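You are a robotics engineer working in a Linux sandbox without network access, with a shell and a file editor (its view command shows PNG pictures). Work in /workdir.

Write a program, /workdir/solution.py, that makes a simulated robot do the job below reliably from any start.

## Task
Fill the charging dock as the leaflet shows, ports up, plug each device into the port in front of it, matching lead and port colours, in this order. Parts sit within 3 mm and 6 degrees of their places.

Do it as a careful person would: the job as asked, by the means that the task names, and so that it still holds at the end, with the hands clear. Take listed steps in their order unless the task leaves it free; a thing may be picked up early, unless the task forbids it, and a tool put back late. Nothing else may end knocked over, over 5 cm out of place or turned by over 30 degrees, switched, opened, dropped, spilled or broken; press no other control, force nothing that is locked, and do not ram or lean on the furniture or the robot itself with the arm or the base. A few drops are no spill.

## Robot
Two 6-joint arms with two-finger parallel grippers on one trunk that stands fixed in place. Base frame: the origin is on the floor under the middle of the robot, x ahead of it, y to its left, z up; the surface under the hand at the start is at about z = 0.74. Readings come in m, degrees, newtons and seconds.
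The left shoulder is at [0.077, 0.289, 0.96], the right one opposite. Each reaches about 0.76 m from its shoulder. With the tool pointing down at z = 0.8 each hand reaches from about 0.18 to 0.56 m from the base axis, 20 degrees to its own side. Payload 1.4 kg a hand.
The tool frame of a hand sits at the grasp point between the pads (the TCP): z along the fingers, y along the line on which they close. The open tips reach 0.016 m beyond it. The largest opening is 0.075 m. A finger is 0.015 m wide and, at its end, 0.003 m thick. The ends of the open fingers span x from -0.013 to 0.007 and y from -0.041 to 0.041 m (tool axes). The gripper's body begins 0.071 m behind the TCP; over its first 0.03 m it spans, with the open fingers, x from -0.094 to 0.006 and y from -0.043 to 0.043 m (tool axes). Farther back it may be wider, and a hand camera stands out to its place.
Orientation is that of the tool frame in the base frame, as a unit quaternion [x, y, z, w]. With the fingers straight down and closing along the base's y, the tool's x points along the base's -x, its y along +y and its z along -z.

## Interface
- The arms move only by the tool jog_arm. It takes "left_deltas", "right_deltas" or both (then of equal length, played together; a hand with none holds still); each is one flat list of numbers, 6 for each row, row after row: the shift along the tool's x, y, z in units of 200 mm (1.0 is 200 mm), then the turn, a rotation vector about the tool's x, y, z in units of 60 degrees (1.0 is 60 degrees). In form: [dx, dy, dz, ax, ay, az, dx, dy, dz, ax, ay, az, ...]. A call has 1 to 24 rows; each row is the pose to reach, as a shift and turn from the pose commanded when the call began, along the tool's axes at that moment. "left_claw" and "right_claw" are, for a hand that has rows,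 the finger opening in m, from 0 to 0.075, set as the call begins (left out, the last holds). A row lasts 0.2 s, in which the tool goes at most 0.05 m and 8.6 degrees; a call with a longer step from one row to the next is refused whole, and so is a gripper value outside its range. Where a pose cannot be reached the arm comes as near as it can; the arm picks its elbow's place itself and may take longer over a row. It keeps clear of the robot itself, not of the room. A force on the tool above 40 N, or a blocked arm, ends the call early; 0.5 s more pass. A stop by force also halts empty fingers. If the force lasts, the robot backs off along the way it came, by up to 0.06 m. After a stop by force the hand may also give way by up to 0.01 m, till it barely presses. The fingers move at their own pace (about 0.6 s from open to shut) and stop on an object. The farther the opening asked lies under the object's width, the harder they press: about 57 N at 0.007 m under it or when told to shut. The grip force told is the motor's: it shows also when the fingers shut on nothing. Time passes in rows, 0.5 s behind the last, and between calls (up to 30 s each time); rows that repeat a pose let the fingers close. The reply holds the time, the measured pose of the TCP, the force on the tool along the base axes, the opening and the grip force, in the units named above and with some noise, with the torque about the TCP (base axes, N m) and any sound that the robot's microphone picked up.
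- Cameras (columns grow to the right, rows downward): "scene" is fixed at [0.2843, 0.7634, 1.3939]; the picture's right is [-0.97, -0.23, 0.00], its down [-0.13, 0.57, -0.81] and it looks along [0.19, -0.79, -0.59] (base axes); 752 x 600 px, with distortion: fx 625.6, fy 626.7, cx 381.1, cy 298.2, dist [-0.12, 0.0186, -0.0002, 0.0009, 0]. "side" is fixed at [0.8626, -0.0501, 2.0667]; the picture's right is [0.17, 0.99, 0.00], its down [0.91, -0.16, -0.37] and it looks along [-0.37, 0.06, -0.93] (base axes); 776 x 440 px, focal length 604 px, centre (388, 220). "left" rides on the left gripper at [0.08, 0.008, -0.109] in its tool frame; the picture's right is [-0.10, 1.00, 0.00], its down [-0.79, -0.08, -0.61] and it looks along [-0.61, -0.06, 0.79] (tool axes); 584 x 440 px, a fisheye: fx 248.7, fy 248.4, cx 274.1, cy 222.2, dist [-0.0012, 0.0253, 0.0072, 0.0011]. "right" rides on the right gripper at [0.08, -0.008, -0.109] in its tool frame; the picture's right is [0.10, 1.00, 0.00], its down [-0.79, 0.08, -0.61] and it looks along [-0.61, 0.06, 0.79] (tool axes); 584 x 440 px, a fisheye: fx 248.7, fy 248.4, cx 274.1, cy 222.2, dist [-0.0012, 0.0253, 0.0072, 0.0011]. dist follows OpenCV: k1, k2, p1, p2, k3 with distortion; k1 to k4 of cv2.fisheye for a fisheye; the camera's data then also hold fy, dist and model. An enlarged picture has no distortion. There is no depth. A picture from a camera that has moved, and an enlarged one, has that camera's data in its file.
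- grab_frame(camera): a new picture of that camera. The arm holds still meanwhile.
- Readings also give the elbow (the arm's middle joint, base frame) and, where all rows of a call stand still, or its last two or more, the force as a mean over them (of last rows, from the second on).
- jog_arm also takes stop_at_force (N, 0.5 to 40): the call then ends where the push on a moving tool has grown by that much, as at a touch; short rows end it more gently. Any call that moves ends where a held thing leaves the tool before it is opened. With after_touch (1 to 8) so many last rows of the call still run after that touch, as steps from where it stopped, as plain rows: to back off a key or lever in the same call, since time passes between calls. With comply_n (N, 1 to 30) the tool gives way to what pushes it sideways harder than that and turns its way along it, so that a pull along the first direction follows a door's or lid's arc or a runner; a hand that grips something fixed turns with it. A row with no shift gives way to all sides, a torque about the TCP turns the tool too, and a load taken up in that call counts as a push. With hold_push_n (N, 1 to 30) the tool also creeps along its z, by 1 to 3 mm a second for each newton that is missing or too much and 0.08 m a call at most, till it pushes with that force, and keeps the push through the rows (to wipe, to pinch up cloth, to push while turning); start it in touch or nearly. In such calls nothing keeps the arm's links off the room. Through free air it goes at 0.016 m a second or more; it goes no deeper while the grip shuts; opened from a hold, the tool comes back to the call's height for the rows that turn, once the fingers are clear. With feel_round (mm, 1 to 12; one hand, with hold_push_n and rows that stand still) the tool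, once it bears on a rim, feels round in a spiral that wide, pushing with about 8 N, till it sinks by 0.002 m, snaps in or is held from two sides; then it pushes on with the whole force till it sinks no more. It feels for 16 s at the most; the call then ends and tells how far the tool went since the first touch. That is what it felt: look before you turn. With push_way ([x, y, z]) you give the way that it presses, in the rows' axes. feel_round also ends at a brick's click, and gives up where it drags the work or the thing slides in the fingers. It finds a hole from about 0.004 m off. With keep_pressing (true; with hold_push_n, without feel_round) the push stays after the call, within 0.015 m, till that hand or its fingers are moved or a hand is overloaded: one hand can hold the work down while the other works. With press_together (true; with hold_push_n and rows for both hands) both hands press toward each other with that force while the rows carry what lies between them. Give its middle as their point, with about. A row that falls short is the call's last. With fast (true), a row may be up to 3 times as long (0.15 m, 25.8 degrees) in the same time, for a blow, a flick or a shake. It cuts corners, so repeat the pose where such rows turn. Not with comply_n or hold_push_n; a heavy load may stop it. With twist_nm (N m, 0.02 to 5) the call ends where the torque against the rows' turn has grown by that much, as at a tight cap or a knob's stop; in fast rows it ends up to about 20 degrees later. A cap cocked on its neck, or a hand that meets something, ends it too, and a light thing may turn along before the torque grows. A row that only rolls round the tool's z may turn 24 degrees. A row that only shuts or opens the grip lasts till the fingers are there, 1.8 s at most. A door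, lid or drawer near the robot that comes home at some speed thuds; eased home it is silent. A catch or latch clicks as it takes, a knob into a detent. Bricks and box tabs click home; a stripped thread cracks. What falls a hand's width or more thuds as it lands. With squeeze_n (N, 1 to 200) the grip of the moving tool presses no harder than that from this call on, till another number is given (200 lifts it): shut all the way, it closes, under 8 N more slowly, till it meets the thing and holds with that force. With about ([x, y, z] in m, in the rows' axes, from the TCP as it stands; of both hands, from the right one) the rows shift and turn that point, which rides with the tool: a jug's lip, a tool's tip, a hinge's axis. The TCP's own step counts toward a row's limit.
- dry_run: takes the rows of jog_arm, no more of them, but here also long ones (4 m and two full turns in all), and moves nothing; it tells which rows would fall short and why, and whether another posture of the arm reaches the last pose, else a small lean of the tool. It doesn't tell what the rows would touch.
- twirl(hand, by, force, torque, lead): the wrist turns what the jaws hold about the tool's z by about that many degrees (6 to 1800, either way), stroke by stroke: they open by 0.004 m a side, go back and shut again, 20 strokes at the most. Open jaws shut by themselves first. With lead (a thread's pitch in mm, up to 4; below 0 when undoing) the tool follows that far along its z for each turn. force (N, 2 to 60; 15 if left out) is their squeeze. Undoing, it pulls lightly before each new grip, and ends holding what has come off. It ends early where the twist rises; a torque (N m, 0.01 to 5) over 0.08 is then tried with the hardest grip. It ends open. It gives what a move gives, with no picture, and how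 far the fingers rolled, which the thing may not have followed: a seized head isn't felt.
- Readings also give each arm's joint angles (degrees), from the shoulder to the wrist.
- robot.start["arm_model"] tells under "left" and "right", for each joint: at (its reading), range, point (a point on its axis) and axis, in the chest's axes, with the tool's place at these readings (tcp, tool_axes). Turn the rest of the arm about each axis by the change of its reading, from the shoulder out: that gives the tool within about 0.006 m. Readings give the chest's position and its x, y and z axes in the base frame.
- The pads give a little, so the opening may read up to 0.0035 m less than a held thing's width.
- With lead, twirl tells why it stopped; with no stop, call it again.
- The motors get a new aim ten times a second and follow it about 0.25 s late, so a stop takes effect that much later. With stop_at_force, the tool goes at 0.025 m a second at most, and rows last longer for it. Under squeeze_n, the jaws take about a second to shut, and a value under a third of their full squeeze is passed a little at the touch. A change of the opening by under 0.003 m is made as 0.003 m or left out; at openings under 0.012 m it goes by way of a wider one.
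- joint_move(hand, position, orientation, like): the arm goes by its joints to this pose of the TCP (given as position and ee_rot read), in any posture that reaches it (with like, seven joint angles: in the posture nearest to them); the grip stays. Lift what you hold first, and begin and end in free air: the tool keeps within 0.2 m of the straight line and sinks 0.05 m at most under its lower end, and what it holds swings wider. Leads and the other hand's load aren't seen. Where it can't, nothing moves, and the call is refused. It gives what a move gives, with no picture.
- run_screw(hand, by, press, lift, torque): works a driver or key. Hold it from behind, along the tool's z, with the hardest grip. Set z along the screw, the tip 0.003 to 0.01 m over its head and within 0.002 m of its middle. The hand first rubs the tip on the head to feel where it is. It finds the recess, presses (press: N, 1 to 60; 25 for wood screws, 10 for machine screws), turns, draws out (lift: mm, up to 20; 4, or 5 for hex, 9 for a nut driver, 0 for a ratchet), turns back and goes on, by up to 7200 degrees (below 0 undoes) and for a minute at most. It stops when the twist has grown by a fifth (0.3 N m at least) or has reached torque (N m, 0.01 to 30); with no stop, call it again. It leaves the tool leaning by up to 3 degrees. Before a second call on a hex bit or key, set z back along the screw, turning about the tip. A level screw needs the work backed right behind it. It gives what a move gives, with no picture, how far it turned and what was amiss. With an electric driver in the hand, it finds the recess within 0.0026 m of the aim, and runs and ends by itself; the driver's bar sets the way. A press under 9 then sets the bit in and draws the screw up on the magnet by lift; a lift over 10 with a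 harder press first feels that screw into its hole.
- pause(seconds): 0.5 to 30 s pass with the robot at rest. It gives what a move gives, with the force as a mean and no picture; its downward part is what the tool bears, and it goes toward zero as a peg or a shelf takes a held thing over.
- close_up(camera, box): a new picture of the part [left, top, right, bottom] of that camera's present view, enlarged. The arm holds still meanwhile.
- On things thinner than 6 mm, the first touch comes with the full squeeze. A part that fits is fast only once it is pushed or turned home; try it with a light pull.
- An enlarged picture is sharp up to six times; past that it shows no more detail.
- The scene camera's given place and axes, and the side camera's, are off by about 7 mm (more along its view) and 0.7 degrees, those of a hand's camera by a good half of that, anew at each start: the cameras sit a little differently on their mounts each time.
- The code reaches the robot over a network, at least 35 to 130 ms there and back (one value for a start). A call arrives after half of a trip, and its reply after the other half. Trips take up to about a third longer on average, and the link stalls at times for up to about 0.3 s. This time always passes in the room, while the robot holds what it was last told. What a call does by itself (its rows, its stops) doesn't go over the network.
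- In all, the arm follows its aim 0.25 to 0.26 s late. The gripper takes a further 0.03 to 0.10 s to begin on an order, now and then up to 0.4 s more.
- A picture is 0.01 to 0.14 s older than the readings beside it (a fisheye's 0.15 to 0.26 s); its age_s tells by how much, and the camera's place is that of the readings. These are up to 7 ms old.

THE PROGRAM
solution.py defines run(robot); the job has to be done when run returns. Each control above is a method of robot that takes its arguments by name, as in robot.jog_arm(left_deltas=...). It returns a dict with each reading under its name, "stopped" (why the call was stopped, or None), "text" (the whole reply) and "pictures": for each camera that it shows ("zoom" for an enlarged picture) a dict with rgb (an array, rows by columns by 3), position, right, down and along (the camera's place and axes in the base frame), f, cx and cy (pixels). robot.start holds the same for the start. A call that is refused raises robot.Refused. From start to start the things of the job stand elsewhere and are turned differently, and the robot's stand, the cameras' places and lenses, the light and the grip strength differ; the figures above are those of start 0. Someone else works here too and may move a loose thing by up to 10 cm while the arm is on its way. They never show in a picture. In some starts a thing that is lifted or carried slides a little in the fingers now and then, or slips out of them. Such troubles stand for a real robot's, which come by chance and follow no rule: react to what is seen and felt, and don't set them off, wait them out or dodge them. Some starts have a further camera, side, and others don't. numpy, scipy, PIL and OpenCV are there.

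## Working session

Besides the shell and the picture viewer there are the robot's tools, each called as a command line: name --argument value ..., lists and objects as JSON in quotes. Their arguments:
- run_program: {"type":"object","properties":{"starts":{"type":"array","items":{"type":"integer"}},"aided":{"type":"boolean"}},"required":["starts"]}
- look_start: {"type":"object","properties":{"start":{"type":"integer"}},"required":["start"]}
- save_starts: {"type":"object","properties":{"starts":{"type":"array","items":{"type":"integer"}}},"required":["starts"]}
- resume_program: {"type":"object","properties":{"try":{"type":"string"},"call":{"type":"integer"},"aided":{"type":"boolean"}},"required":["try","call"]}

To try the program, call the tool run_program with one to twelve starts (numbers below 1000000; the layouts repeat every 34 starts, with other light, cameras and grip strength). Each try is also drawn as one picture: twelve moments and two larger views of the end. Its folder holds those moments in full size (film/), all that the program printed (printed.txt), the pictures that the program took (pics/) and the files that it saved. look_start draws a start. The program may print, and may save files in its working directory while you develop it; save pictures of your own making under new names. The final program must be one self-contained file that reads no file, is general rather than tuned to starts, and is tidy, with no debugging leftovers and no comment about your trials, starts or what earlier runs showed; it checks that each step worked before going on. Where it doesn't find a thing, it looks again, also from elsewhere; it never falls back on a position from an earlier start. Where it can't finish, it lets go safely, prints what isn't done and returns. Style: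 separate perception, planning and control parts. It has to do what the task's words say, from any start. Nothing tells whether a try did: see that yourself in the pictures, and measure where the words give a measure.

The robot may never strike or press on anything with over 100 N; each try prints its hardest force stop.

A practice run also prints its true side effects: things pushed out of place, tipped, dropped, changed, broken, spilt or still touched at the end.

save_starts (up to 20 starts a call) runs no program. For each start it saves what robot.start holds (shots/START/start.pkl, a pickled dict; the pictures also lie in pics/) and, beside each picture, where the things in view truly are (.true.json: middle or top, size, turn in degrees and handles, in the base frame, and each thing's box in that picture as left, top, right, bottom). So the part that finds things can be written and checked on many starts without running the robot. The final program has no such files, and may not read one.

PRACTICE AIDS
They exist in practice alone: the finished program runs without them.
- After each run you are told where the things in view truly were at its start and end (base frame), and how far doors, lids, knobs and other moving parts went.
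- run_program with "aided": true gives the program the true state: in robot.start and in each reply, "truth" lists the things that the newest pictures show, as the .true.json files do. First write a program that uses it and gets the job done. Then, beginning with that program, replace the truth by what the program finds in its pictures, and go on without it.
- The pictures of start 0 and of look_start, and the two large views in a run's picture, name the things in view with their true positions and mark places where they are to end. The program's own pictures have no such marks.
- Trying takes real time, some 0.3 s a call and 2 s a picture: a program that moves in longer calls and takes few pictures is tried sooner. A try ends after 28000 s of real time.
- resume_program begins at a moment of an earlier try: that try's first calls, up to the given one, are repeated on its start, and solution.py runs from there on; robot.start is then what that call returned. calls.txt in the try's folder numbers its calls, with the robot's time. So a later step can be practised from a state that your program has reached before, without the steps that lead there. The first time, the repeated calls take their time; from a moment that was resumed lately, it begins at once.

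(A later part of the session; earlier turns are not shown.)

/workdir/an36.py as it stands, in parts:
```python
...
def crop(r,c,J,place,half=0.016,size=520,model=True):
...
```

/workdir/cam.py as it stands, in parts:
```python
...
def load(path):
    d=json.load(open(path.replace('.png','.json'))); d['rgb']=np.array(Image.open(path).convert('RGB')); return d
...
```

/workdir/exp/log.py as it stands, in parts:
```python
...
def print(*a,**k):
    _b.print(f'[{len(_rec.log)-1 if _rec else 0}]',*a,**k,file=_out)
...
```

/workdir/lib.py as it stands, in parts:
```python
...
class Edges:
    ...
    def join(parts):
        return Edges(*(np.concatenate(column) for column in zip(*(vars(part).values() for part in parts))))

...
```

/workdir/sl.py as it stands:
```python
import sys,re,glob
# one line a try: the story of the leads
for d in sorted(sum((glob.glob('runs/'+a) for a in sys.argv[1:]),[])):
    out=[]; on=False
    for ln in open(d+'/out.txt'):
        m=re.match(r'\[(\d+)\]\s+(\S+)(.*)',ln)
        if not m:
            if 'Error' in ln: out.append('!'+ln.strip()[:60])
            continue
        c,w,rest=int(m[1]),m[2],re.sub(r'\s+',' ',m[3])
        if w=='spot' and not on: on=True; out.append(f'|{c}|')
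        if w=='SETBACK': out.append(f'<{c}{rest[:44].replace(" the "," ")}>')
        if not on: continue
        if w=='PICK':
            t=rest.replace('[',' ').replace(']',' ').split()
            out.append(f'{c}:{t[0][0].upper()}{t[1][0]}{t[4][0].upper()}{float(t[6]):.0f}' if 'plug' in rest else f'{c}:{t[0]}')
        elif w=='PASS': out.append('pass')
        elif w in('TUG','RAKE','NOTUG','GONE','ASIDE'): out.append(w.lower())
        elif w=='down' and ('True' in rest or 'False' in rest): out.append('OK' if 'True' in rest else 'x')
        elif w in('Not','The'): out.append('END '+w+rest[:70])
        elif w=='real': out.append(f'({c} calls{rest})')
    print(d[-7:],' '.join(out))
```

run_program --starts '[36,37,38,41,44,45,47,48,50,51,52,53]'

```text
start 36: the program ran to its end; ended at 3125 s after 1510 calls; force stops 5, the hardest at 54 N; side effects: none; picture: runs/028_start36/film.png
truly, at the start (base frame, m): dock divider middle [0.486, 0.382, 0.775], turned -80.0 degrees; dock divider middle [0.492, 0.347, 0.775], turned -80.0 degrees; dock divider middle [0.498, 0.311, 0.775], turned -80.0 degrees; dock divider middle [0.505, 0.276, 0.775], turned -80.0 degrees; dock divider middle [0.511, 0.24, 0.775], turned -80.0 degrees; small phone middle [0.517, 0.205, 0.807], turned -80.0 degrees; big battery pack middle [0.331, 0.143, 0.792], turned -44.0 degrees; slim battery pack middle [0.357, 0.226, 0.786], turned 11.0 degrees; pocket speaker middle [0.619, 0.077, 0.78], turned -170.0 degrees; short red lead middle [0.286, -0.195, 0.742]; wide red plug middle [0.319, -0.099, 0.744], turned -30.0 degrees; narrow red plug middle [0.352, -0.119, 0.744], turned -30.0 degrees; short white lead middle [0.636, -0.247, 0.743]; wide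 white plug middle [0.643, -0.144, 0.744], turned -11.0 degrees; narrow white plug middle [0.669, -0.155, 0.744], turned -9.0 degrees; short blue lead middle [0.453, -0.293, 0.742]
truly, at the end (base frame, m): dock divider middle [0.502, 0.0, 0.79], turned -90.0 degrees; dock divider middle [0.502, -0.056, 0.79], turned -90.0 degrees; dock divider middle [0.502, -0.111, 0.79], turned -90.0 degrees; dock divider middle [0.502, 0.055, 0.79], turned -90.0 degrees; dock divider middle [0.502, 0.113, 0.79], turned 90.0 degrees; small phone middle [0.501, 0.083, 0.816], turned 90.0 degrees; big battery pack middle [0.501, 0.027, 0.806], turned -90.0 degrees; slim battery pack middle [0.503, -0.028, 0.8], turned 90.0 degrees; pocket speaker middle [0.502, -0.085, 0.794], turned 90.0 degrees; short red lead middle [0.451, 0.061, 0.869]; wide red plug middle [0.432, 0.084, 0.785], turned -90.0 degrees; narrow red plug middle [0.502, 0.082, 0.888], turned -88.0 degrees; short white lead middle [0.509, 0.115, 0.797]; wide white plug middle [0.427, 0.033, 0.783], turned -64.0 degrees; narrow white plug middle [0.614, 0.074, 0.75], turned 145.0 degrees; short blue lead middle [0.465, 0.001, 0.88]
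0.65  0.54 -0.04]
[1508]    anchor 0.75 53 [ 1.48 -0.94 -1.75 -0.59  0.1   0.14]
[1508]   measure narrow yellow plug 0.85 80 1.0 [ 0.49  0.22  1.1   0.51 -1.18 -0.19]
[1510] The dock is filled and every device is plugged in.
[1510] real 4787 cpu 578

start 37: the program ran to its end; ended at 2941 s after 1514 calls; force stops 0; side effects: none; picture: runs/028_start37/film.png
truly, at the start (base frame, m): dock divider middle [0.42, 0.309, 0.775], turned -117.0 degrees; dock divider middle [0.403, 0.277, 0.775], turned -117.0 degrees; dock divider middle [0.386, 0.245, 0.775], turned -117.0 degrees; dock divider middle [0.37, 0.213, 0.775], turned -117.0 degrees; dock divider middle [0.353, 0.181, 0.775], turned -117.0 degrees; small phone middle [0.337, 0.149, 0.807], turned -117.0 degrees; big battery pack middle [0.37, -0.038, 0.792], turned -174.0 degrees; slim battery pack middle [0.572, -0.081, 0.786], turned -11.0 degrees; pocket speaker middle [0.502, 0.188, 0.78], turned -85.0 degrees; short red lead middle [0.236, -0.288, 0.742]; wide red plug middle [0.273, -0.194, 0.744], turned -33.0 degrees; narrow red plug middle [0.304, -0.215, 0.744], turned -33.0 degrees; short white lead middle [0.584, -0.283, 0.742]; wide white plug middle [0.555, -0.187, 0.744], turned -25.0 degrees; narrow white plug middle [0.589, -0.204, 0.744], turned -25.0 degrees; short blue lead middle [0.443, -0.35, 0.742]
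truly, at the end (base frame, m): dock divider middle [0.502, -0.107, 0.79], turned -90.0 degrees; dock divider middle [0.502, -0.049, 0.79], turned -90.0 degrees; dock divider middle [0.502, 0.006, 0.79], turned -90.0 degrees; dock divider middle [0.502, -0.161, 0.79], turned -90.0 degrees; dock divider middle [0.502, 0.062, 0.79], turned 90.0 degrees; small phone middle [0.501, 0.037, 0.816], turned -90.0 degrees; big battery pack middle [0.502, -0.021, 0.806], turned 90.0 degrees; slim battery pack middle [0.502, -0.078, 0.8], turned -90.0 degrees; pocket speaker middle [0.501, -0.134, 0.794], turned 90.0 degrees; short red lead middle [0.488, 0.001, 0.869]; wide red plug middle [0.432, 0.034, 0.785], turned 90.0 degrees; narrow red plug middle [0.501, 0.044, 0.888], turned 93.0 degrees; short white lead middle [0.509, 0.003, 0.833]; wide white plug middle [0.433, -0.023, 0.786], turned -90.0 degrees; narrow white plug middle [0.556, 0.107, 0.752], turned 102.0 degrees; short blue lead middle [0.429, -0.03, 0.818]
  4.93   0.91  -3.24   6.37  -1.09 -23.8 ]
[1512]   measure narrow white plug 0.36 40 0.17 [ 9.08  4.07 -6.88  1.29 -1.93  9.15]
[1512] SETBACK the narrow white plug is not where it was
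[1514] Not in place: narrow white plug
[1514] real 3823 cpu 491

start 38: the program ran to its end; ended at 2698 s after 1397 calls; force stops 2, the hardest at 42 N; side effects: none; picture: runs/028_start38/film.png
truly, at the start (base frame, m): dock divider middle [0.422, 0.312, 0.775], turned -85.0 degrees; dock divider middle [0.426, 0.276, 0.775], turned -85.0 degrees; dock divider middle [0.429, 0.24, 0.775], turned -85.0 degrees; dock divider middle [0.432, 0.205, 0.775], turned -85.0 degrees; dock divider middle [0.436, 0.169, 0.775], turned -85.0 degrees; small phone middle [0.439, 0.133, 0.807], turned -85.0 degrees; big battery pack middle [0.643, -0.023, 0.792], turned -135.0 degrees; slim battery pack middle [0.525, 0.055, 0.786], turned -127.0 degrees; pocket speaker middle [0.41, 0.05, 0.78], turned -70.0 degrees; short red lead middle [0.267, -0.299, 0.742]; wide red plug middle [0.277, -0.198, 0.744], turned -16.0 degrees; narrow red plug middle [0.313, -0.21, 0.744], turned -16.0 degrees; short white lead middle [0.659, -0.312, 0.742]; wide white plug middle [0.676, -0.212, 0.744], turned -21.0 degrees; narrow white plug middle [0.712, -0.226, 0.744], turned -21.0 degrees; short blue lead middle [0.573, -0.295, 0.743]
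truly, at the end (base frame, m): dock divider middle [0.502, -0.044, 0.79], turned -90.0 degrees; dock divider middle [0.502, -0.1, 0.79], turned -90.0 degrees; dock divider middle [0.502, -0.155, 0.79], turned -90.0 degrees; dock divider middle [0.502, -0.213, 0.79], turned -90.0 degrees; dock divider middle [0.502, 0.013, 0.79], turned -90.0 degrees; small phone middle [0.502, -0.016, 0.816], turned -90.0 degrees; big battery pack middle [0.502, -0.072, 0.806], turned -90.0 degrees; slim battery pack middle [0.502, -0.128, 0.8], turned -90.0 degrees; pocket speaker middle [0.502, -0.184, 0.794], turned -90.0 degrees; short red lead middle [0.508, -0.008, 0.843]; wide red plug middle [0.432, -0.016, 0.785], turned -91.0 degrees; narrow red plug middle [0.502, -0.016, 0.888], turned 90.0 degrees; short white lead middle [0.458, -0.117, 0.862]; wide white plug middle [0.432, -0.071, 0.786], turned -90.0 degrees; narrow white plug middle [0.502, -0.072, 0.868], turned -92.0 degrees; short blue lead middle [0.46, -0.12, 0.83]
.9 6.7] set()
[1390]   press 10 [ 1.15  1.   -1.5   0.27 -0.22  0.13] [-1.7 -1.7  7.1] {'snap'}
[1393]   down [-1.12  0.1  -0.46  0.12  0.4  -0.08] [1.5 1.3 4.2] True
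[1397] The dock is filled and every device is plugged in.
[1397] real 4061 cpu 431

start 41: the program ran to its end; ended at 3120 s after 1572 calls; force stops 0; side effects: none; picture: runs/028_start41/film.png
truly, at the start (base frame, m): dock divider middle [0.497, 0.225, 0.775], turned -97.0 degrees; dock divider middle [0.492, 0.189, 0.775], turned -97.0 degrees; dock divider middle [0.488, 0.153, 0.775], turned -97.0 degrees; dock divider middle [0.484, 0.118, 0.775], turned -97.0 degrees; dock divider middle [0.48, 0.082, 0.775], turned -97.0 degrees; small phone middle [0.475, 0.046, 0.807], turned -97.0 degrees; big battery pack middle [0.373, 0.024, 0.792], turned -21.0 degrees; slim battery pack middle [0.562, -0.051, 0.786], turned 163.0 degrees; pocket speaker middle [0.601, 0.253, 0.78], turned 21.0 degrees; short red lead middle [0.304, -0.393, 0.742]; wide red plug middle [0.303, -0.291, 0.744], turned -11.0 degrees; narrow red plug middle [0.34, -0.3, 0.744], turned -11.0 degrees; short white lead middle [0.688, -0.42, 0.742]; wide white plug middle [0.636, -0.333, 0.744], turned 20.0 degrees; narrow white plug middle [0.672, -0.321, 0.744], turned 20.0 degrees; short blue lead middle [0.495, -0.441, 0.742]
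truly, at the end (base frame, m): dock divider middle [0.502, -0.094, 0.79], turned -90.0 degrees; dock divider middle [0.502, -0.15, 0.79], turned -90.0 degrees; dock divider middle [0.502, -0.206, 0.79], turned -90.0 degrees; dock divider middle [0.502, -0.262, 0.79], turned -89.0 degrees; dock divider middle [0.502, -0.037, 0.79], turned -90.0 degrees; small phone middle [0.501, -0.066, 0.816], turned -90.0 degrees; big battery pack middle [0.502, -0.122, 0.806], turned -90.0 degrees; slim battery pack middle [0.502, -0.178, 0.8], turned 90.0 degrees; pocket speaker middle [0.502, -0.234, 0.794], turned 90.0 degrees; short red lead middle [0.452, -0.034, 0.845]; wide red plug middle [0.432, -0.066, 0.785], turned -92.0 degrees; narrow red plug middle [0.501, -0.066, 0.888], turned 90.0 degrees; short white lead middle [0.427, -0.121, 0.792]; wide white plug middle [0.432, -0.122, 0.785], turned -91.0 degrees; narrow white plug middle [0.447, -0.143, 0.781], turned 53.0 degrees; short blue lead middle [0.47, -0.14, 0.845]
0.89 -0.31 -0.52]
[1571]    anchor 0.74 53 [ 1.51 -1.35 -2.02 -0.4  -0.08  0.45]
[1571]   measure narrow yellow plug 0.67 63 1.0 [-0.28 -0.29 -0.16 -0.53 -1.74  0.46]
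[1572] The dock is filled and every device is plugged in.
[1572] real 4560 cpu 519

start 44: the program ran to its end; ended at 2901 s after 1413 calls; force stops 1, the hardest at 44 N; side effects: cd yellow lead a is still touched; cd yellow lead is still touched; picture: runs/028_start44/film.png
truly, at the start (base frame, m): dock divider middle [0.511, 0.38, 0.775], turned -98.0 degrees; dock divider middle [0.506, 0.345, 0.775], turned -98.0 degrees; dock divider middle [0.5, 0.309, 0.775], turned -98.0 degrees; dock divider middle [0.495, 0.273, 0.775], turned -98.0 degrees; dock divider middle [0.49, 0.238, 0.775], turned -98.0 degrees; small phone middle [0.484, 0.202, 0.807], turned -98.0 degrees; big battery pack middle [0.58, 0.096, 0.792], turned 123.0 degrees; slim battery pack middle [0.601, 0.17, 0.786], turned 72.0 degrees; pocket speaker middle [0.347, 0.188, 0.78], turned 51.0 degrees; short red lead middle [0.384, -0.28, 0.743]; wide red plug middle [0.316, -0.205, 0.744], turned 32.0 degrees; narrow red plug middle [0.349, -0.187, 0.744], turned 28.0 degrees; short white lead middle [0.691, -0.265, 0.742]; wide white plug middle [0.672, -0.165, 0.744], turned 0.0 degrees; narrow white plug middle [0.71, -0.167, 0.744], turned 0.0 degrees; short blue lead middle [0.422, -0.295, 0.743]
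truly, at the end (base frame, m): dock divider middle [0.502, -0.111, 0.79], turned -90.0 degrees; dock divider middle [0.502, -0.056, 0.79], turned -90.0 degrees; dock divider middle [0.502, 0.0, 0.79], turned -90.0 degrees; dock divider middle [0.502, 0.056, 0.79], turned -90.0 degrees; dock divider middle [0.502, 0.112, 0.79], turned -90.0 degrees; small phone middle [0.501, 0.087, 0.816], turned -90.0 degrees; big battery pack middle [0.502, 0.028, 0.806], turned 90.0 degrees; slim battery pack middle [0.502, -0.029, 0.8], turned 90.0 degrees; pocket speaker middle [0.503, -0.084, 0.794], turned 90.0 degrees; short red lead middle [0.491, 0.124, 0.857]; wide red plug middle [0.432, 0.084, 0.785], turned 89.0 degrees; narrow red plug middle [0.502, 0.093, 0.888], turned 92.0 degrees; short white lead middle [0.475, 0.068, 0.871]; wide white plug middle [0.432, 0.028, 0.785], turned 90.0 degrees; narrow white plug middle [0.502, 0.028, 0.868], turned 90.0 degrees; short blue lead middle [0.518, -0.094, 0.826]
           ~~~~~~~~~~~~~~~~~~~^^^^^^^^^^^^^^^^^^^^^^^^^^^
  File "solution.py", line 2930, in call
    if _tm.time()-_T0>_LIMIT: raise KeyboardInterrupt
                              ^^^^^^^^^^^^^^^^^^^^^^^
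KeyboardInterrupt
[1413] real 5401 cpu 608

start 45: the program ran to its end; ended at 2143 s after 1098 calls; force stops 0; side effects: none; picture: runs/028_start45/film.png
truly, at the start (base frame, m): dock divider middle [0.406, 0.357, 0.775], turned -102.0 degrees; dock divider middle [0.398, 0.322, 0.775], turned -102.0 degrees; dock divider middle [0.39, 0.287, 0.775], turned -102.0 degrees; dock divider middle [0.382, 0.252, 0.775], turned -102.0 degrees; dock divider middle [0.375, 0.217, 0.775], turned -102.0 degrees; small phone middle [0.367, 0.181, 0.807], turned -102.0 degrees; big battery pack middle [0.614, 0.264, 0.792], turned 106.0 degrees; slim battery pack middle [0.639, -0.03, 0.786], turned -139.0 degrees; pocket speaker middle [0.566, 0.139, 0.78], turned 164.0 degrees; short red lead middle [0.445, -0.317, 0.744]; wide red plug middle [0.385, -0.238, 0.744], turned 28.0 degrees; narrow red plug middle [0.416, -0.221, 0.744], turned 25.0 degrees; short white lead middle [0.605, -0.213, 0.742]; wide white plug middle [0.587, -0.113, 0.744], turned 0.0 degrees; narrow white plug middle [0.625, -0.115, 0.744], turned 0.0 degrees; short blue lead middle [0.479, -0.298, 0.742]
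truly, at the end (base frame, m): dock divider middle [0.502, -0.112, 0.79], turned -90.0 degrees; dock divider middle [0.502, -0.057, 0.79], turned -90.0 degrees; dock divider middle [0.502, 0.0, 0.79], turned -90.0 degrees; dock divider middle [0.502, 0.056, 0.79], turned -90.0 degrees; dock divider middle [0.502, 0.111, 0.79], turned 90.0 degrees; small phone middle [0.502, 0.081, 0.816], turned -90.0 degrees; big battery pack middle [0.502, 0.028, 0.806], turned 90.0 degrees; slim battery pack middle [0.502, -0.028, 0.8], turned -89.0 degrees; pocket speaker middle [0.502, -0.084, 0.794], turned 90.0 degrees; short red lead middle [0.506, 0.104, 0.861]; wide red plug middle [0.432, 0.084, 0.785], turned 90.0 degrees; narrow red plug middle [0.502, 0.073, 0.889], turned 90.0 degrees; short white lead middle [0.462, 0.074, 0.87]; wide white plug middle [0.432, 0.028, 0.785], turned 89.0 degrees; narrow white plug middle [0.502, 0.028, 0.868], turned 92.0 degrees; short blue lead middle [0.469, -0.001, 0.845]
et()
[1090]   press 15 [  3.41  -2.56 -10.13  -1.22  -0.61  -0.28] [-1.2  0.  20. ] {'snap'}
[1093]   down [-1.32 -1.13 -0.15 -0.25  0.58  0.36] [-0.2 -2.3  0.9] True
[1098] The dock is filled and every device is plugged in.
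[1098] real 3216 cpu 297

start 47: the program ran to its end; ended at 2913 s after 1498 calls; force stops 0; side effects: cd yellow lead is still touched; picture: runs/028_start47/film.png
truly, at the start (base frame, m): dock divider middle [0.515, 0.268, 0.775], turned -91.0 degrees; dock divider middle [0.515, 0.232, 0.775], turned -91.0 degrees; dock divider middle [0.514, 0.197, 0.775], turned -91.0 degrees; dock divider middle [0.514, 0.161, 0.775], turned -91.0 degrees; dock divider middle [0.513, 0.125, 0.775], turned -91.0 degrees; small phone middle [0.513, 0.089, 0.807], turned -91.0 degrees; big battery pack middle [0.477, 0.364, 0.792], turned -121.0 degrees; slim battery pack middle [0.354, -0.12, 0.786], turned 102.0 degrees; pocket speaker middle [0.26, 0.069, 0.78], turned 74.0 degrees; short red lead middle [0.343, -0.421, 0.742]; wide red plug middle [0.325, -0.322, 0.744], turned 0.0 degrees; narrow red plug middle [0.363, -0.323, 0.744], turned 0.0 degrees; short white lead middle [0.719, -0.303, 0.742]; wide white plug middle [0.712, -0.202, 0.744], turned -7.0 degrees; narrow white plug middle [0.75, -0.207, 0.744], turned -7.0 degrees; short blue lead middle [0.387, -0.351, 0.742]
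truly, at the end (base frame, m): dock divider middle [0.502, -0.155, 0.79], turned -90.0 degrees; dock divider middle [0.502, -0.101, 0.79], turned -90.0 degrees; dock divider middle [0.502, -0.043, 0.79], turned -90.0 degrees; dock divider middle [0.502, -0.211, 0.79], turned -90.0 degrees; dock divider middle [0.502, 0.012, 0.79], turned -90.0 degrees; small phone middle [0.502, -0.016, 0.816], turned -90.0 degrees; big battery pack middle [0.503, -0.072, 0.806], turned -90.0 degrees; slim battery pack middle [0.503, -0.13, 0.8], turned 90.0 degrees; pocket speaker middle [0.502, -0.184, 0.794], turned -91.0 degrees; short red lead middle [0.515, -0.005, 0.853]; wide red plug middle [0.432, -0.016, 0.785], turned 89.0 degrees; narrow red plug middle [0.502, -0.018, 0.889], turned 90.0 degrees; short white lead middle [0.282, -0.029, 0.762]; wide white plug middle [0.362, -0.053, 0.748], turned 23.0 degrees; narrow white plug middle [0.349, -0.072, 0.749], turned -21.0 degrees; short blue lead middle [0.458, -0.143, 0.833]
rue [437.2  -68.27 767.3 ]
[1489] SETBACK no place for the wide white plug
[1490] ASIDE wide white plug 1.5 [376.78 -62.66 744.5 ]
[1498] Not in place: wide white plug, narrow white plug, wide yellow plug, narrow yellow plug
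[1498] real 4859 cpu 481

start 48: the program ran to its end; ended at 2916 s after 1614 calls; force stops 15, the hardest at 51 N; side effects: none; picture: runs/028_start48/film.png
truly, at the start (base frame, m): dock divider middle [0.44, 0.305, 0.775], turned -91.0 degrees; dock divider middle [0.44, 0.269, 0.775], turned -91.0 degrees; dock divider middle [0.439, 0.233, 0.775], turned -91.0 degrees; dock divider middle [0.439, 0.197, 0.775], turned -91.0 degrees; dock divider middle [0.438, 0.161, 0.775], turned -91.0 degrees; small phone middle [0.438, 0.125, 0.807], turned -91.0 degrees; big battery pack middle [0.606, 0.289, 0.792], turned -174.0 degrees; slim battery pack middle [0.661, -0.145, 0.786], turned -87.0 degrees; pocket speaker middle [0.291, 0.147, 0.78], turned -112.0 degrees; short red lead middle [0.369, -0.289, 0.745]; wide red plug middle [0.31, -0.208, 0.744], turned 25.0 degrees; narrow red plug middle [0.345, -0.193, 0.744], turned 25.0 degrees; short white lead middle [0.719, -0.409, 0.742]; wide white plug middle [0.683, -0.314, 0.744], turned 11.0 degrees; narrow white plug middle [0.72, -0.309, 0.744], turned 10.0 degrees; short blue lead middle [0.386, -0.39, 0.742]
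truly, at the end (base frame, m): dock divider middle [0.502, -0.101, 0.79], turned -90.0 degrees; dock divider middle [0.502, -0.157, 0.79], turned -90.0 degrees; dock divider middle [0.502, -0.211, 0.79], turned -90.0 degrees; dock divider middle [0.502, -0.044, 0.79], turned -90.0 degrees; dock divider middle [0.502, 0.012, 0.79], turned -90.0 degrees; small phone middle [0.502, -0.017, 0.816], turned -90.0 degrees; big battery pack middle [0.501, -0.071, 0.806], turned 90.0 degrees; slim battery pack middle [0.503, -0.127, 0.8], turned -90.0 degrees; pocket speaker middle [0.502, -0.184, 0.794], turned -90.0 degrees; short red lead middle [0.515, -0.023, 0.866]; wide red plug middle [0.432, -0.016, 0.785], turned 89.0 degrees; narrow red plug middle [0.5, -0.022, 0.89], turned 94.0 degrees; short white lead middle [0.478, -0.03, 0.874]; wide white plug middle [0.432, -0.072, 0.785], turned 89.0 degrees; narrow white plug middle [0.501, -0.071, 0.868], turned 91.0 degrees; short blue lead middle [0.477, -0.163, 0.852]
t at 45 N (the readings are from after the stop); the commanded pose is now the measured one
[1608]   down [-0.81  1.5  -2.11  0.17  0.25  0.2 ] [-4.9 -1.5 10.7] True
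[1614] The dock is filled and every device is plugged in.
[1614] real 4643 cpu 440

start 50: the program ran to its end; ended at 3280 s after 1615 calls; force stops 2, the hardest at 42 N; side effects: none; picture: runs/028_start50/film.png
truly, at the start (base frame, m): dock divider middle [0.509, 0.305, 0.775], turned -100.0 degrees; dock divider middle [0.502, 0.269, 0.775], turned -100.0 degrees; dock divider middle [0.496, 0.234, 0.775], turned -100.0 degrees; dock divider middle [0.489, 0.198, 0.775], turned -100.0 degrees; dock divider middle [0.483, 0.163, 0.775], turned -100.0 degrees; small phone middle [0.476, 0.128, 0.807], turned -100.0 degrees; big battery pack middle [0.582, 0.0, 0.792], turned -30.0 degrees; slim battery pack middle [0.322, 0.27, 0.786], turned -21.0 degrees; pocket speaker middle [0.222, 0.082, 0.78], turned -138.0 degrees; short red lead middle [0.448, -0.396, 0.743]; wide red plug middle [0.387, -0.315, 0.744], turned 26.0 degrees; narrow red plug middle [0.421, -0.299, 0.744], turned 24.0 degrees; short white lead middle [0.544, -0.352, 0.743]; wide white plug middle [0.532, -0.252, 0.744], turned -6.0 degrees; narrow white plug middle [0.57, -0.257, 0.744], turned -6.0 degrees; short blue lead middle [0.474, -0.413, 0.743]
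truly, at the end (base frame, m): dock divider middle [0.502, -0.157, 0.79], turned -90.0 degrees; dock divider middle [0.502, -0.044, 0.79], turned -90.0 degrees; dock divider middle [0.502, -0.211, 0.79], turned -90.0 degrees; dock divider middle [0.502, -0.099, 0.79], turned -90.0 degrees; dock divider middle [0.502, 0.012, 0.79], turned -91.0 degrees; small phone middle [0.503, -0.016, 0.816], turned -90.0 degrees; big battery pack middle [0.502, -0.073, 0.806], turned -90.0 degrees; slim battery pack middle [0.501, -0.128, 0.8], turned -91.0 degrees; pocket speaker middle [0.502, -0.184, 0.794], turned 90.0 degrees; short red lead middle [0.45, -0.04, 0.863]; narrow red plug middle [0.503, -0.016, 0.888], turned 93.0 degrees; short white lead middle [0.5, -0.106, 0.817]; wide white plug middle [0.607, -0.17, 0.75], turned -126.0 degrees; narrow white plug middle [0.502, -0.074, 0.871], turned 92.0 degrees; short blue lead middle [0.468, -0.183, 0.821]; wide blue plug middle [0.432, -0.129, 0.785], turned -90.0 degrees
9. ]
[1600]   spot white [743.75 146.25 792.75]
[1604]   spot white [728.75 -22.5  759.  ]
[1609]   spot white [721.25  67.5  770.25]
[1614] SETBACK the white lead is nowhere to be seen
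[1615] Not in place: narrow white plug
[1615] real 4708 cpu 499

start 51: the program ran to its end; ended at 2454 s after 1288 calls; force stops 0; side effects: none; picture: runs/028_start51/film.png
truly, at the start (base frame, m): dock divider middle [0.48, 0.324, 0.775], turned -98.0 degrees; dock divider middle [0.474, 0.288, 0.775], turned -98.0 degrees; dock divider middle [0.469, 0.252, 0.775], turned -98.0 degrees; dock divider middle [0.464, 0.217, 0.775], turned -98.0 degrees; dock divider middle [0.459, 0.181, 0.775], turned -98.0 degrees; small phone middle [0.454, 0.145, 0.807], turned -98.0 degrees; big battery pack middle [0.626, 0.373, 0.792], turned 151.0 degrees; slim battery pack middle [0.632, 0.063, 0.786], turned 165.0 degrees; pocket speaker middle [0.251, 0.241, 0.78], turned -138.0 degrees; short red lead middle [0.337, -0.307, 0.742]; wide red plug middle [0.331, -0.205, 0.744], turned -8.0 degrees; narrow red plug middle [0.369, -0.212, 0.744], turned -8.0 degrees; short white lead middle [0.657, -0.345, 0.742]; wide white plug middle [0.678, -0.246, 0.744], turned -23.0 degrees; narrow white plug middle [0.713, -0.262, 0.744], turned -23.0 degrees; short blue lead middle [0.592, -0.248, 0.742]
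truly, at the end (base frame, m): dock divider middle [0.502, -0.161, 0.79], turned -90.0 degrees; dock divider middle [0.502, -0.105, 0.79], turned -90.0 degrees; dock divider middle [0.502, -0.05, 0.79], turned -90.0 degrees; dock divider middle [0.502, 0.006, 0.79], turned -90.0 degrees; dock divider middle [0.502, 0.063, 0.79], turned -90.0 degrees; small phone middle [0.502, 0.03, 0.816], turned -90.0 degrees; big battery pack middle [0.503, -0.023, 0.806], turned 90.0 degrees; slim battery pack middle [0.503, -0.079, 0.8], turned 90.0 degrees; pocket speaker middle [0.503, -0.134, 0.794], turned 90.0 degrees; short red lead middle [0.497, 0.015, 0.863]; wide red plug middle [0.432, 0.034, 0.785], turned -88.0 degrees; narrow red plug middle [0.502, 0.025, 0.888], turned 90.0 degrees; short white lead middle [0.471, 0.021, 0.862]; wide white plug middle [0.432, -0.022, 0.785], turned 90.0 degrees; narrow white plug middle [0.503, -0.022, 0.868], turned 92.0 degrees; short blue lead middle [0.482, -0.037, 0.866]
 789.  ]
[1275]   plug wide yellow plug 1.15 [438.16 -96.21 782.55] [0.47 0.83 0.3 ] 0.04
[1281] NOTUG 0
[1287] NOTUG 0
[1287] SETBACK no way for the wide yellow plug
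[1288] Not in place: wide yellow plug, narrow yellow plug
[1288] real 3962 cpu 424

start 52: the program ran to its end; ended at 2137 s after 1106 calls; force stops 2, the hardest at 44 N; side effects: none; picture: runs/028_start52/film.png
truly, at the start (base frame, m): dock divider middle [0.372, 0.315, 0.775], turned -101.0 degrees; dock divider middle [0.365, 0.279, 0.775], turned -101.0 degrees; dock divider middle [0.358, 0.244, 0.775], turned -101.0 degrees; dock divider middle [0.351, 0.209, 0.775], turned -101.0 degrees; dock divider middle [0.344, 0.173, 0.775], turned -101.0 degrees; small phone middle [0.337, 0.138, 0.807], turned -101.0 degrees; big battery pack middle [0.546, 0.211, 0.792], turned 106.0 degrees; slim battery pack middle [0.577, 0.088, 0.786], turned 12.0 degrees; pocket speaker middle [0.662, 0.346, 0.78], turned -4.0 degrees; short red lead middle [0.318, -0.28, 0.742]; wide red plug middle [0.267, -0.192, 0.744], turned 19.0 degrees; narrow red plug middle [0.304, -0.181, 0.744], turned 19.0 degrees; short white lead middle [0.636, -0.24, 0.742]; wide white plug middle [0.679, -0.148, 0.744], turned -36.0 degrees; narrow white plug middle [0.709, -0.171, 0.744], turned -36.0 degrees; short blue lead middle [0.351, -0.231, 0.742]
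truly, at the end (base frame, m): dock divider middle [0.502, -0.112, 0.79], turned -90.0 degrees; dock divider middle [0.502, -0.056, 0.79], turned -90.0 degrees; dock divider middle [0.502, 0.0, 0.79], turned -90.0 degrees; dock divider middle [0.502, 0.056, 0.79], turned -90.0 degrees; dock divider middle [0.502, 0.112, 0.79], turned -90.0 degrees; small phone middle [0.501, 0.084, 0.816], turned -90.0 degrees; big battery pack middle [0.502, 0.028, 0.806], turned 89.0 degrees; slim battery pack middle [0.501, -0.028, 0.8], turned 90.0 degrees; pocket speaker middle [0.502, -0.084, 0.794], turned -90.0 degrees; short red lead middle [0.493, 0.119, 0.86]; wide red plug middle [0.432, 0.084, 0.785], turned 90.0 degrees; narrow red plug middle [0.501, 0.085, 0.888], turned 90.0 degrees; short white lead middle [0.455, 0.045, 0.874]; wide white plug middle [0.432, 0.028, 0.785], turned 90.0 degrees; narrow white plug middle [0.503, 0.028, 0.868], turned -91.0 degrees; short blue lead middle [0.462, -0.004, 0.834]
6.8] set()
[1098]   press 10 [ 1.84 -1.09 -3.91 -0.14 -0.55 -0.35] [-1.1  1.1 11.6] {'snap'}
[1101]   down [-0.5   1.01  1.32  0.05  0.54  0.18] [ 2.2 -2.5 -0.5] True
[1106] The dock is filled and every device is plugged in.
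[1106] real 3397 cpu 331

start 53: the program ran to its end; ended at 2749 s after 1349 calls; force stops 2, the hardest at 53 N; side effects: none; picture: runs/028_start53/film.png
truly, at the start (base frame, m): dock divider middle [0.413, 0.198, 0.775], turned -110.0 degrees; dock divider middle [0.401, 0.164, 0.775], turned -110.0 degrees; dock divider middle [0.389, 0.13, 0.775], turned -110.0 degrees; dock divider middle [0.377, 0.096, 0.775], turned -110.0 degrees; dock divider middle [0.365, 0.062, 0.775], turned -110.0 degrees; small phone middle [0.353, 0.028, 0.807], turned -110.0 degrees; big battery pack middle [0.51, 0.334, 0.792], turned 153.0 degrees; slim battery pack middle [0.628, -0.139, 0.786], turned 112.0 degrees; pocket speaker middle [0.331, 0.341, 0.78], turned -13.0 degrees; short red lead middle [0.285, -0.312, 0.742]; wide red plug middle [0.306, -0.213, 0.744], turned -23.0 degrees; narrow red plug middle [0.341, -0.229, 0.744], turned -23.0 degrees; short white lead middle [0.633, -0.457, 0.742]; wide white plug middle [0.604, -0.36, 0.744], turned 6.0 degrees; narrow white plug middle [0.641, -0.357, 0.744], turned 6.0 degrees; short blue lead middle [0.48, -0.413, 0.742]
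truly, at the end (base frame, m): dock divider middle [0.502, -0.1, 0.79], turned -90.0 degrees; dock divider middle [0.502, -0.044, 0.79], turned -90.0 degrees; dock divider middle [0.502, -0.156, 0.79], turned -90.0 degrees; dock divider middle [0.502, -0.211, 0.79], turned -90.0 degrees; dock divider middle [0.502, 0.012, 0.79], turned -90.0 degrees; small phone middle [0.502, -0.018, 0.816], turned -90.0 degrees; big battery pack middle [0.502, -0.072, 0.806], turned 90.0 degrees; slim battery pack middle [0.502, -0.13, 0.8], turned 90.0 degrees; pocket speaker middle [0.503, -0.184, 0.794], turned 90.0 degrees; short red lead middle [0.506, -0.039, 0.873]; wide red plug middle [0.451, -0.047, 0.78], turned -53.0 degrees; narrow red plug middle [0.503, -0.019, 0.889], turned -90.0 degrees; short white lead middle [0.478, -0.036, 0.877]; wide white plug middle [0.432, -0.072, 0.785], turned 88.0 degrees; narrow white plug middle [0.502, -0.074, 0.869], turned 91.0 degrees; short blue lead middle [0.473, -0.179, 0.857]
2.62 -0.88 -0.21]
[1347]    anchor 0.62 25 [ 2.36 -0.5  -0.85  0.    0.08  0.18]
[1347]   measure narrow yellow plug 0.78 73 1.0 [-0.34 -0.13  0.68  0.02  0.5  -0.11]
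[1349] The dock is filled and every device is plugged in.
[1349] real 4607 cpu 482
```

```bash
cd /workdir; python3 sl.py '028*'; cat > an51.py <<'EOF'
import sys,glob,pickle
for d in sorted(glob.glob('runs/'+sys.argv[1])):
    log=pickle.load(open(d+'/log.pkl','rb'))[0]
    print(d[-7:],' '.join(f"{i}:{'+'.join(w for w in ('snap','pop','thud','click','crack') if w in str(r['heard'])) or r['heard']}" for i,(n,k,r) in enumerate(log) if r.get('heard')))
EOF
python3 an51.py '028*'
```

```text
start36 <225 no free way for arm> <226 no free way for arm> <264 right arm was stopped: stopped in row 6> |464| tug 500:WrL37 OK 546:NrR-46 pass <587 left arm was stopped: out of reach> pass <593 narrow red plug is not in hand as i> aside 614:NrR37 x x <680 port for narrow red plug is not to > <688 port for narrow red plug is not to > aside tug 754:WwL-22 pass OK 810:NwR37 x OK tug 912:WbL37 OK <948 left arm was stopped: stopped in row 11> 963:NbR-37 pass OK tug tug 1117:WyL37 OK 1163:NyR-37 <1170 right arm was stopped: stopped in row 1> 1195:slim 1231:NyR-37 <1239 right arm was stopped: stopped in row 1> 1251:NyR-37 <1259 right arm was stopped: stopped in row 1> <1260 right arm was stopped: stopped in row 2> 1274:NyR-37 pass OK <1330 phone is not where it was> 1356:phone 1401:NrL-22 pass pass x OK END The dock is filled and every device is plugged in. (1510 calls 4787 cpu 578)
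start37 |425| notug 438:WrL-37 pass OK 497:NrR-45 pass OK tug tug tug 653:WwR37 OK notug <710 no way for narrow white plug> notug <737 no way for narrow white plug> notug <761 no way for narrow white plug> notug <783 no way for narrow white plug> tug 833:WbR37 OK 877:NbR-37 pass OK tug 966:WyR37 OK 1011:NyR-37 pass OK 1068:NwL-28 pass <1081 narrow white plug slipped out> <1084 left arm was stopped: stopped in row 10> <1176 white lead is nowhere to be seen> <1264 white lead is nowhere to be seen> <1360 white lead is nowhere to be seen> <1456 white lead is nowhere to be seen> 1479:NwR45 1490:NwL24 1496:NwL-13 <1512 narrow white plug is not where it was> END Not in place: narrow white plug (1514 calls 3823 cpu 491)
start38 |461| tug tug tug 566:WrR20 pass <578 a pose is out of reach> pass <580 a pose is out of reach> aside 598:WrR32 <625 port for wide red plug is not to be> <626 no place for wide red plug> aside tug 684:WwL37 OK 730:NwR4 740:NwR2 <757 narrow white plug is not where it was> 781:NwR-0 <799 narrow white plug is not where it was> 813:NwR21 x <866 port for narrow white plug is not t> pass <871 narrow white plug slipped out> tug 925:WbR37 OK 971:NbR22 OK tug 1055:WyR37 OK 1100:NyR16 OK 1150:WrR-22 pass OK 1204:NrR-50 pass OK 1263:NwR0 pass OK gone 1349:WwL-20 pass OK END The dock is filled and every device is plugged in. (1397 calls 4061 cpu 431)
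start41 <521 right arm was stopped: stopped in row 4> |694| tug tug tug 806:WrR0 pass OK 901:NrL-20 pass OK tug tug 1038:WwR37 OK 1083:NwR0 pass OK tug 1182:WbR37 OK 1228:NbR0 <1236 no place for narrow blue plug> <1237 no place for narrow blue plug> aside 1255:NbR0 <1263 no place for narrow blue plug> <1264 no place for narrow blue plug> aside tug 1319:WyR20 pass pass OK 1387:NyR-7 <1395 no place for narrow yellow plug> <1396 no place for narrow yellow plug> aside 1417:NyR0 pass pass OK 1493:NbR-22 pass pass OK END The dock is filled and every device is plugged in. (1572 calls 4560 cpu 519)
start44 <317 no way for big battery pack> |376| tug 415:WrL37 OK 463:NrR-37 pass OK rake tug 637:WwL37 OK 686:NwR-37 pass OK tug 780:WbR0 pass OK 831:NbL0 pass <855 narrow blue plug is not in hand as > <861 narrow blue plug is not in hand as > aside 883:NbR-10 pass <906 left hand missed narrow blue plug> pass <920 left hand missed narrow blue plug> aside tug 973:WyR37 OK 1016:NyR0 1031:NyR24 1037:NyR27 <1051 narrow yellow plug is not in hand a> x <1077 narrow yellow plug is not in hand a> aside 1096:NyR37 <1107 fingers missed narrow yellow plug> tug <1142 right arm was stopped: out of reach> 1155:NbL35 <1171 narrow blue plug is not in hand as > <1177 narrow blue plug is not in hand as > aside 1196:NbR37 OK 1245:NyR37 1253:NyR37 1259:NyL-29 1274:NyR37 x x x x (1413 calls 5401 cpu 608)
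start45 |447| tug 485:WrL37 494:WrL37 OK 537:NrR-37 pass OK tug 634:WwL37 OK 682:NwR-39 pass <712 left arm was stopped: out of reach> pass <720 narrow white plug is not in hand as> aside 741:NwR29 OK tug 824:WbL37 OK 870:NbL0 pass OK tug tug 1007:WyL37 OK 1054:NyR0 pass OK END The dock is filled and every device is plugged in. (1098 calls 3216 cpu 297)
start47 |546| tug 590:WrL37 OK 637:NrR-37 pass OK tug 729:WwL-22 <736 left arm was stopped: out of reach> 753:WwL-22 <760 left arm was stopped: out of reach> 776:WwL-22 <783 left arm was stopped: out of reach> 797:WwR20 pass <815 left arm was stopped: out of reach> aside <823 another part was in hand> tug 874:WbR37 OK 918:NbR0 pass OK tug notug 1064:WyR-32 <1081 wide yellow plug is not where it was> <1188 yellow lead is out of sight> notug notug <1293 no way for wide yellow plug> notug 1340:WyR29 <1357 wide yellow plug is not where it was> tug tug 1458:WwR20 pass <1472 left arm was stopped: out of reach> pass <1488 no place for wide white plug> <1489 no place for wide white plug> aside END Not in place: wide white plug, narrow white plug, wide yellow plug, narro (1498 calls 4859 cpu 481)
start48 <371 no free way for arm> <372 no free way for arm> |471| tug 511:WrL37 OK 558:NrR-37 pass OK tug tug 713:WwR37 OK 757:NwR-37 pass OK tug 859:WbR37 x x x x x x x <1025 wide blue plug does not go in> x x x x x x x <1211 wide blue plug does not go in> aside notug 1242:WbR37 x x x OK 1349:NbL-49 <1353 left arm was stopped: out of reach> 1367:NbL-34 pass OK tug 1463:WyR37 OK 1512:NyR-5 pass pass <1553 narrow yellow plug is not in hand a> pass pass OK END The dock is filled and every device is plugged in. (1614 calls 4643 cpu 440)
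start50 |438| tug 476:WrL-22 pass OK 534:NrL37 OK tug 655:WwR37 OK 700:NwR0 pass <712 narrow white plug is not in hand as> pass <723 left hand missed narrow white plug> <761 right arm was stopped: stopped in row 9> <849 white lead is nowhere to be seen> tug tug 940:WbR37 OK 984:NbR0 pass OK tug tug tug 1157:WyR37 OK 1207:NyR6 <1216 fingers missed narrow yellow plug> 1230:NyR-6 pass pass OK 1371:NwR37 <1401 port for narrow white plug is not t> <1402 no place for narrow white plug> aside 1423:NwR37 <1445 port for narrow white plug is not t> <1446 no place for narrow white plug> aside notug <1487 no way for narrow white plug> notug <1518 no way for narrow white plug> <1614 white lead is nowhere to be seen> END Not in place: narrow white plug (1615 calls 4708 cpu 499)
start51 |359| tug 402:WrR0 pass OK 456:NrR20 <464 no place for narrow red plug> <465 no place for narrow red plug> aside 483:NrR-20 pass x x x x x OK tug 726:WwL37 OK 781:NwR-37 pass OK tug 882:WbR37 OK 926:NbR-45 pass OK tug 1029:WyR-20 pass x <1080 left arm was stopped: out of reach> pass <1093 right hand missed wide yellow plug> aside notug notug <1124 no way for wide yellow plug> notug notug <1150 no way for wide yellow plug> notug notug <1179 no way for wide yellow plug> <1243 yellow lead is out of sight> notug notug <1287 no way for wide yellow plug> END Not in place: wide yellow plug, narrow yellow plug (1288 calls 3962 cpu 424)
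start52 |340| tug 382:WrL37 OK 432:NrR-37 pass OK tug 585:WwL37 OK 632:NwR-20 pass <644 narrow white plug is not in hand as> pass <653 narrow white plug is not in hand as> aside 672:NwL0 pass <693 right hand missed narrow white plug> pass <704 right hand missed narrow white plug> aside tug 759:WbR37 OK 802:NbR0 pass OK tug 903:WyR37 OK 949:NyR-37 pass OK 1003:NwR-20 pass x x OK END The dock is filled and every device is plugged in. (1106 calls 3397 cpu 331)
start53 |421| tug 459:WrR0 pass OK tug 552:NrR0 pass <578 port for narrow red plug is not to > pass <584 narrow red plug is not in hand as i> aside 605:NrL-20 611:NrL0 614:NrR-11 pass OK tug 721:WwR37 OK 765:NwR-37 pass x x x OK tug 934:WbR22 OK 976:NbR14 x <1010 narrow blue plug is not in hand as > aside <1017 another part was in hand> 1038:phone <1051 phone is not in hand as it should b> <1064 phone is not in hand as it should b> aside 1102:NbR24 OK tug 1187:WyR37 OK 1230:NyR-43 <1243 no place for narrow yellow plug> <1244 no place for narrow yellow plug> aside 1264:NyR20 pass pass OK END The dock is filled and every device is plugged in. (1349 calls 4607 cpu 482)
start36 529:snap 793:snap 857:snap 942:snap 948:pop 1002:snap 1146:snap 1311:snap 1365:thud 1476:snap
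start37 480:snap 535:snap 680:snap 859:snap 912:snap 993:snap 1048:snap 1084:thud 1459:pop
start38 713:snap 882:pop 898:thud 954:snap 999:snap 1084:snap 1129:snap 1188:snap 1244:snap 1301:snap 1390:snap
start41 845:snap 942:snap 1066:snap 1122:snap 1212:snap 1246:pop 1369:snap 1471:snap 1546:snap
start44 447:snap 507:snap 667:snap 726:snap 815:snap 865:pop 1000:snap 1140:pop 1226:snap
start45 521:snap 576:snap 662:snap 770:snap 853:snap 913:snap 1037:snap 1090:snap
start47 620:snap 674:snap 902:snap 955:snap
start48 542:snap 595:snap 741:snap 802:snap 1332:snap 1404:snap 1494:snap 1605:snap
start50 517:snap 562:snap 683:snap 800:pop 814:thud 874:thud 966:snap 1028:snap 1188:snap 1279:snap 1290:pop
start51 440:snap 627:snap 761:snap 823:snap 909:snap 968:snap
start52 413:snap 476:snap 616:snap 786:snap 843:snap 933:snap 984:snap 1098:snap
start53 497:snap 625:pop 660:snap 749:snap 880:snap 960:snap 1132:snap 1214:snap 1316:snap
```

```bash
cd /workdir && cat > an52.py <<'EOF'
import sys,glob,pickle,numpy as np
from scipy.spatial.transform import Rotation as R
np.set_printoptions(precision=0,suppress=True)
# an52.py RUN from to: compact list of calls
def show(run,a,b):
    log=pickle.load(open(glob.glob('runs/'+run)[0]+'/log.pkl','rb'))[0]
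    for i in range(a,b+1):
        n,k,r=log[i]
        if n!='jog_arm': print(i,n[0]+k['camera'][0],end='; '); continue
        h='left' if 'left_deltas' in k else 'right'
        e=R.from_matrix(R.from_quat(r[h+'_ee_rot']).as_matrix()@np.diag([-1,1,-1])).as_euler('ZYX',True)
        print(i,h[0].upper()+str(len(k[h+'_deltas'])//6),*[int(x*1000) for x in r[h+'_position']],'/',*[int(x) for x in e],'w%d'%(r[h+'_width']*1000),'F%d'%np.linalg.norm(r[h+'_ft_force']),'POP' if 'pop' in str(r.get('heard')) else '','STOP' if r['stopped'] else '',end='; ')
    print()
if __name__=='__main__':
    for a in sys.argv[2:]:
        s,x,y=a.split(':'); print('==',s); show(sys.argv[1]+'_start'+s,int(x),int(y))
EOF
python3 an52.py 028 36:945:948 37:1455:1459 38:871:882 41:1238:1246 44:860:865 44:1134:1141 50:797:800 50:1283:1290 53:620:625; cat mont.py; ls runs/028_start36/pics | sed -n '200,203p'
```

```text
== 36
945 L5 421 -27 795 / -6 -52 5 w16 F3  ; 946 L4 420 -27 795 / -6 -52 4 w23 F2  ; 947 L7 392 -29 817 / -6 -52 4 w23 F4  ; 948 L21 443 168 905 / -10 -29 -7 w21 F6 POP STOP; 
== 37
1455 R10 654 -43 987 / -17 -46 26 w25 F4  ; 1456 cr; 1457 R6 542 -39 950 / -7 -22 16 w25 F6  ; 1458 cr; 1459 R7 398 -113 869 / -13 7 0 w25 F2 POP ; 
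== 38
871 R3 309 5 955 / 106 -62 -34 w0 F3  ; 872 R12 300 38 967 / 112 -6 -9 w0 F5  ; 873 gr; 874 R7 470 -56 988 / 85 -19 -13 w0 F5  ; 875 R2 471 -55 984 / 84 -19 -12 w0 F1  ; 876 gr; 877 R7 515 -253 974 / 61 -10 -9 w0 F2  ; 878 R2 514 -257 975 / 61 -9 -10 w0 F3  ; 879 gr; 880 R7 375 -289 928 / 34 12 0 w0 F2  ; 881 gr; 882 R12 250 -514 991 / -33 -12 2 w0 F3 POP ; 
== 41
1238 R4 397 -291 778 / -95 0 -1 w11 F1  ; 1239 R17 325 -228 792 / -23 0 0 w11 F4  ; 1240 R17 310 -190 777 / 54 0 0 w11 F1  ; 1241 R8 311 -190 755 / 54 0 0 w11 F10  ; 1242 R4 312 -190 756 / 54 0 0 w20 F1  ; 1243 R6 310 -190 786 / 54 0 0 w19 F1  ; 1244 R11 498 -105 915 / 75 -9 -8 w19 F3  ; 1245 cr; 1246 R8 395 -224 911 / 38 5 2 w19 F2 POP ; 
== 44
860 R6 489 -27 886 / 0 -52 0 w12 F1  ; 861 cr; 862 R4 489 -27 886 / 0 -52 0 w12 F1  ; 863 L18 255 526 989 / 29 -8 1 w20 F3  ; 864 R23 347 -263 828 / 60 -66 4 w12 F25  ; 865 R5 318 -337 779 / 58 -39 -1 w12 F1 POP ; 
== 44
1134 R3 349 -21 757 / 0 0 0 w13 F7  ; 1135 R3 349 -21 756 / 0 1 0 w13 F10  ; 1136 R4 349 -22 756 / 0 1 0 w0 F11  ; 1137 R7 350 -21 776 / 0 1 0 w0 F3  ; 1138 R8 351 -21 859 / 0 1 0 w0 F1  ; 1139 R23 316 -188 881 / -77 7 19 w0 F30  ; 1140 R9 173 -258 869 / -74 -4 -17 w0 F1 POP ; 1141 R4 173 -258 868 / -74 -5 -17 w13 F2  ; 
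== 50
797 R23 471 -122 892 / -48 -34 1 w7 F4  ; 798 cr; 799 R9 480 -349 905 / -72 0 0 w7 F3  ; 800 R3 492 -370 899 / -73 -6 0 w7 F4 POP ; 
== 50
1283 R4 501 -185 865 / 0 -5 0 w20 F4  ; 1284 R6 495 -185 898 / 0 -5 0 w20 F2  ; 1285 L23 243 507 991 / 27 -9 0 w14 F3  ; 1286 R6 558 -96 917 / -20 -15 13 w20 F7  ; 1287 cr; 1288 R9 400 -147 859 / -3 5 -7 w20 F4  ; 1289 cr; 1290 R15 389 -254 800 / -71 47 -6 w20 F3 POP ; 
== 53
620 R13 311 -68 762 / 30 -11 0 w28 F1  ; 621 R4 310 -67 756 / 30 -11 0 w28 F1  ; 622 R4 310 -67 756 / 30 -11 0 w13 F1  ; 623 R6 311 -68 779 / 30 -10 0 w13 F3  ; 624 L4 249 541 992 / 34 -10 1 w24 F2  ; 625 R19 334 14 934 / 82 -55 16 w12 F1 POP ; 
import sys
from PIL import Image, ImageDraw
def mont(files,out,cols=2,w=776,label=True):
    ims=[Image.open(f).convert('RGB') for f in files]
    ims=[i.resize((w,int(i.height*w/i.width)),Image.LANCZOS) for i in ims]
    h=max(i.height for i in ims)
    W=Image.new('RGB',(w*cols,h*((len(ims)+cols-1)//cols)))
    for k,i in enumerate(ims):
        if label: ImageDraw.Draw(i).text((3,3),files[k].split('/')[-1],fill=(255,255,0))
        W.paste(i,((k%cols)*w,(k//cols)*h))
    W.save(out)
if __name__=='__main__':
    mont(sys.argv[4:],sys.argv[1],int(sys.argv[2]),int(sys.argv[3]))
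1218_zoom.png
1220_zoom.json
1220_zoom.png
1222_zoom.json
```

```bash
cd /workdir && python3 - <<'EOF'
from PIL import Image, ImageDraw
import glob
ims=[]
for s in (38,45,48,52,36,41,53,50):
    f=sorted(glob.glob(f'/workdir/runs/028_start{s}/film/*'))[-1]
    i=Image.open(f).convert('RGB'); w,h=i.size
    i=i.crop((int(w*.27),int(h*.2),int(w*.68),int(h*.72))).resize((390,310),Image.LANCZOS); ImageDraw.Draw(i).text((3,3),str(s),fill=(255,255,0)); ims.append(i)
W=Image.new('RGB',(390*4,620))
for k,i in enumerate(ims): W.paste(i,(k%4*390,k//4*310))
W.save('/workdir/pics/a.png')
EOF
```

```text
(no output)
```

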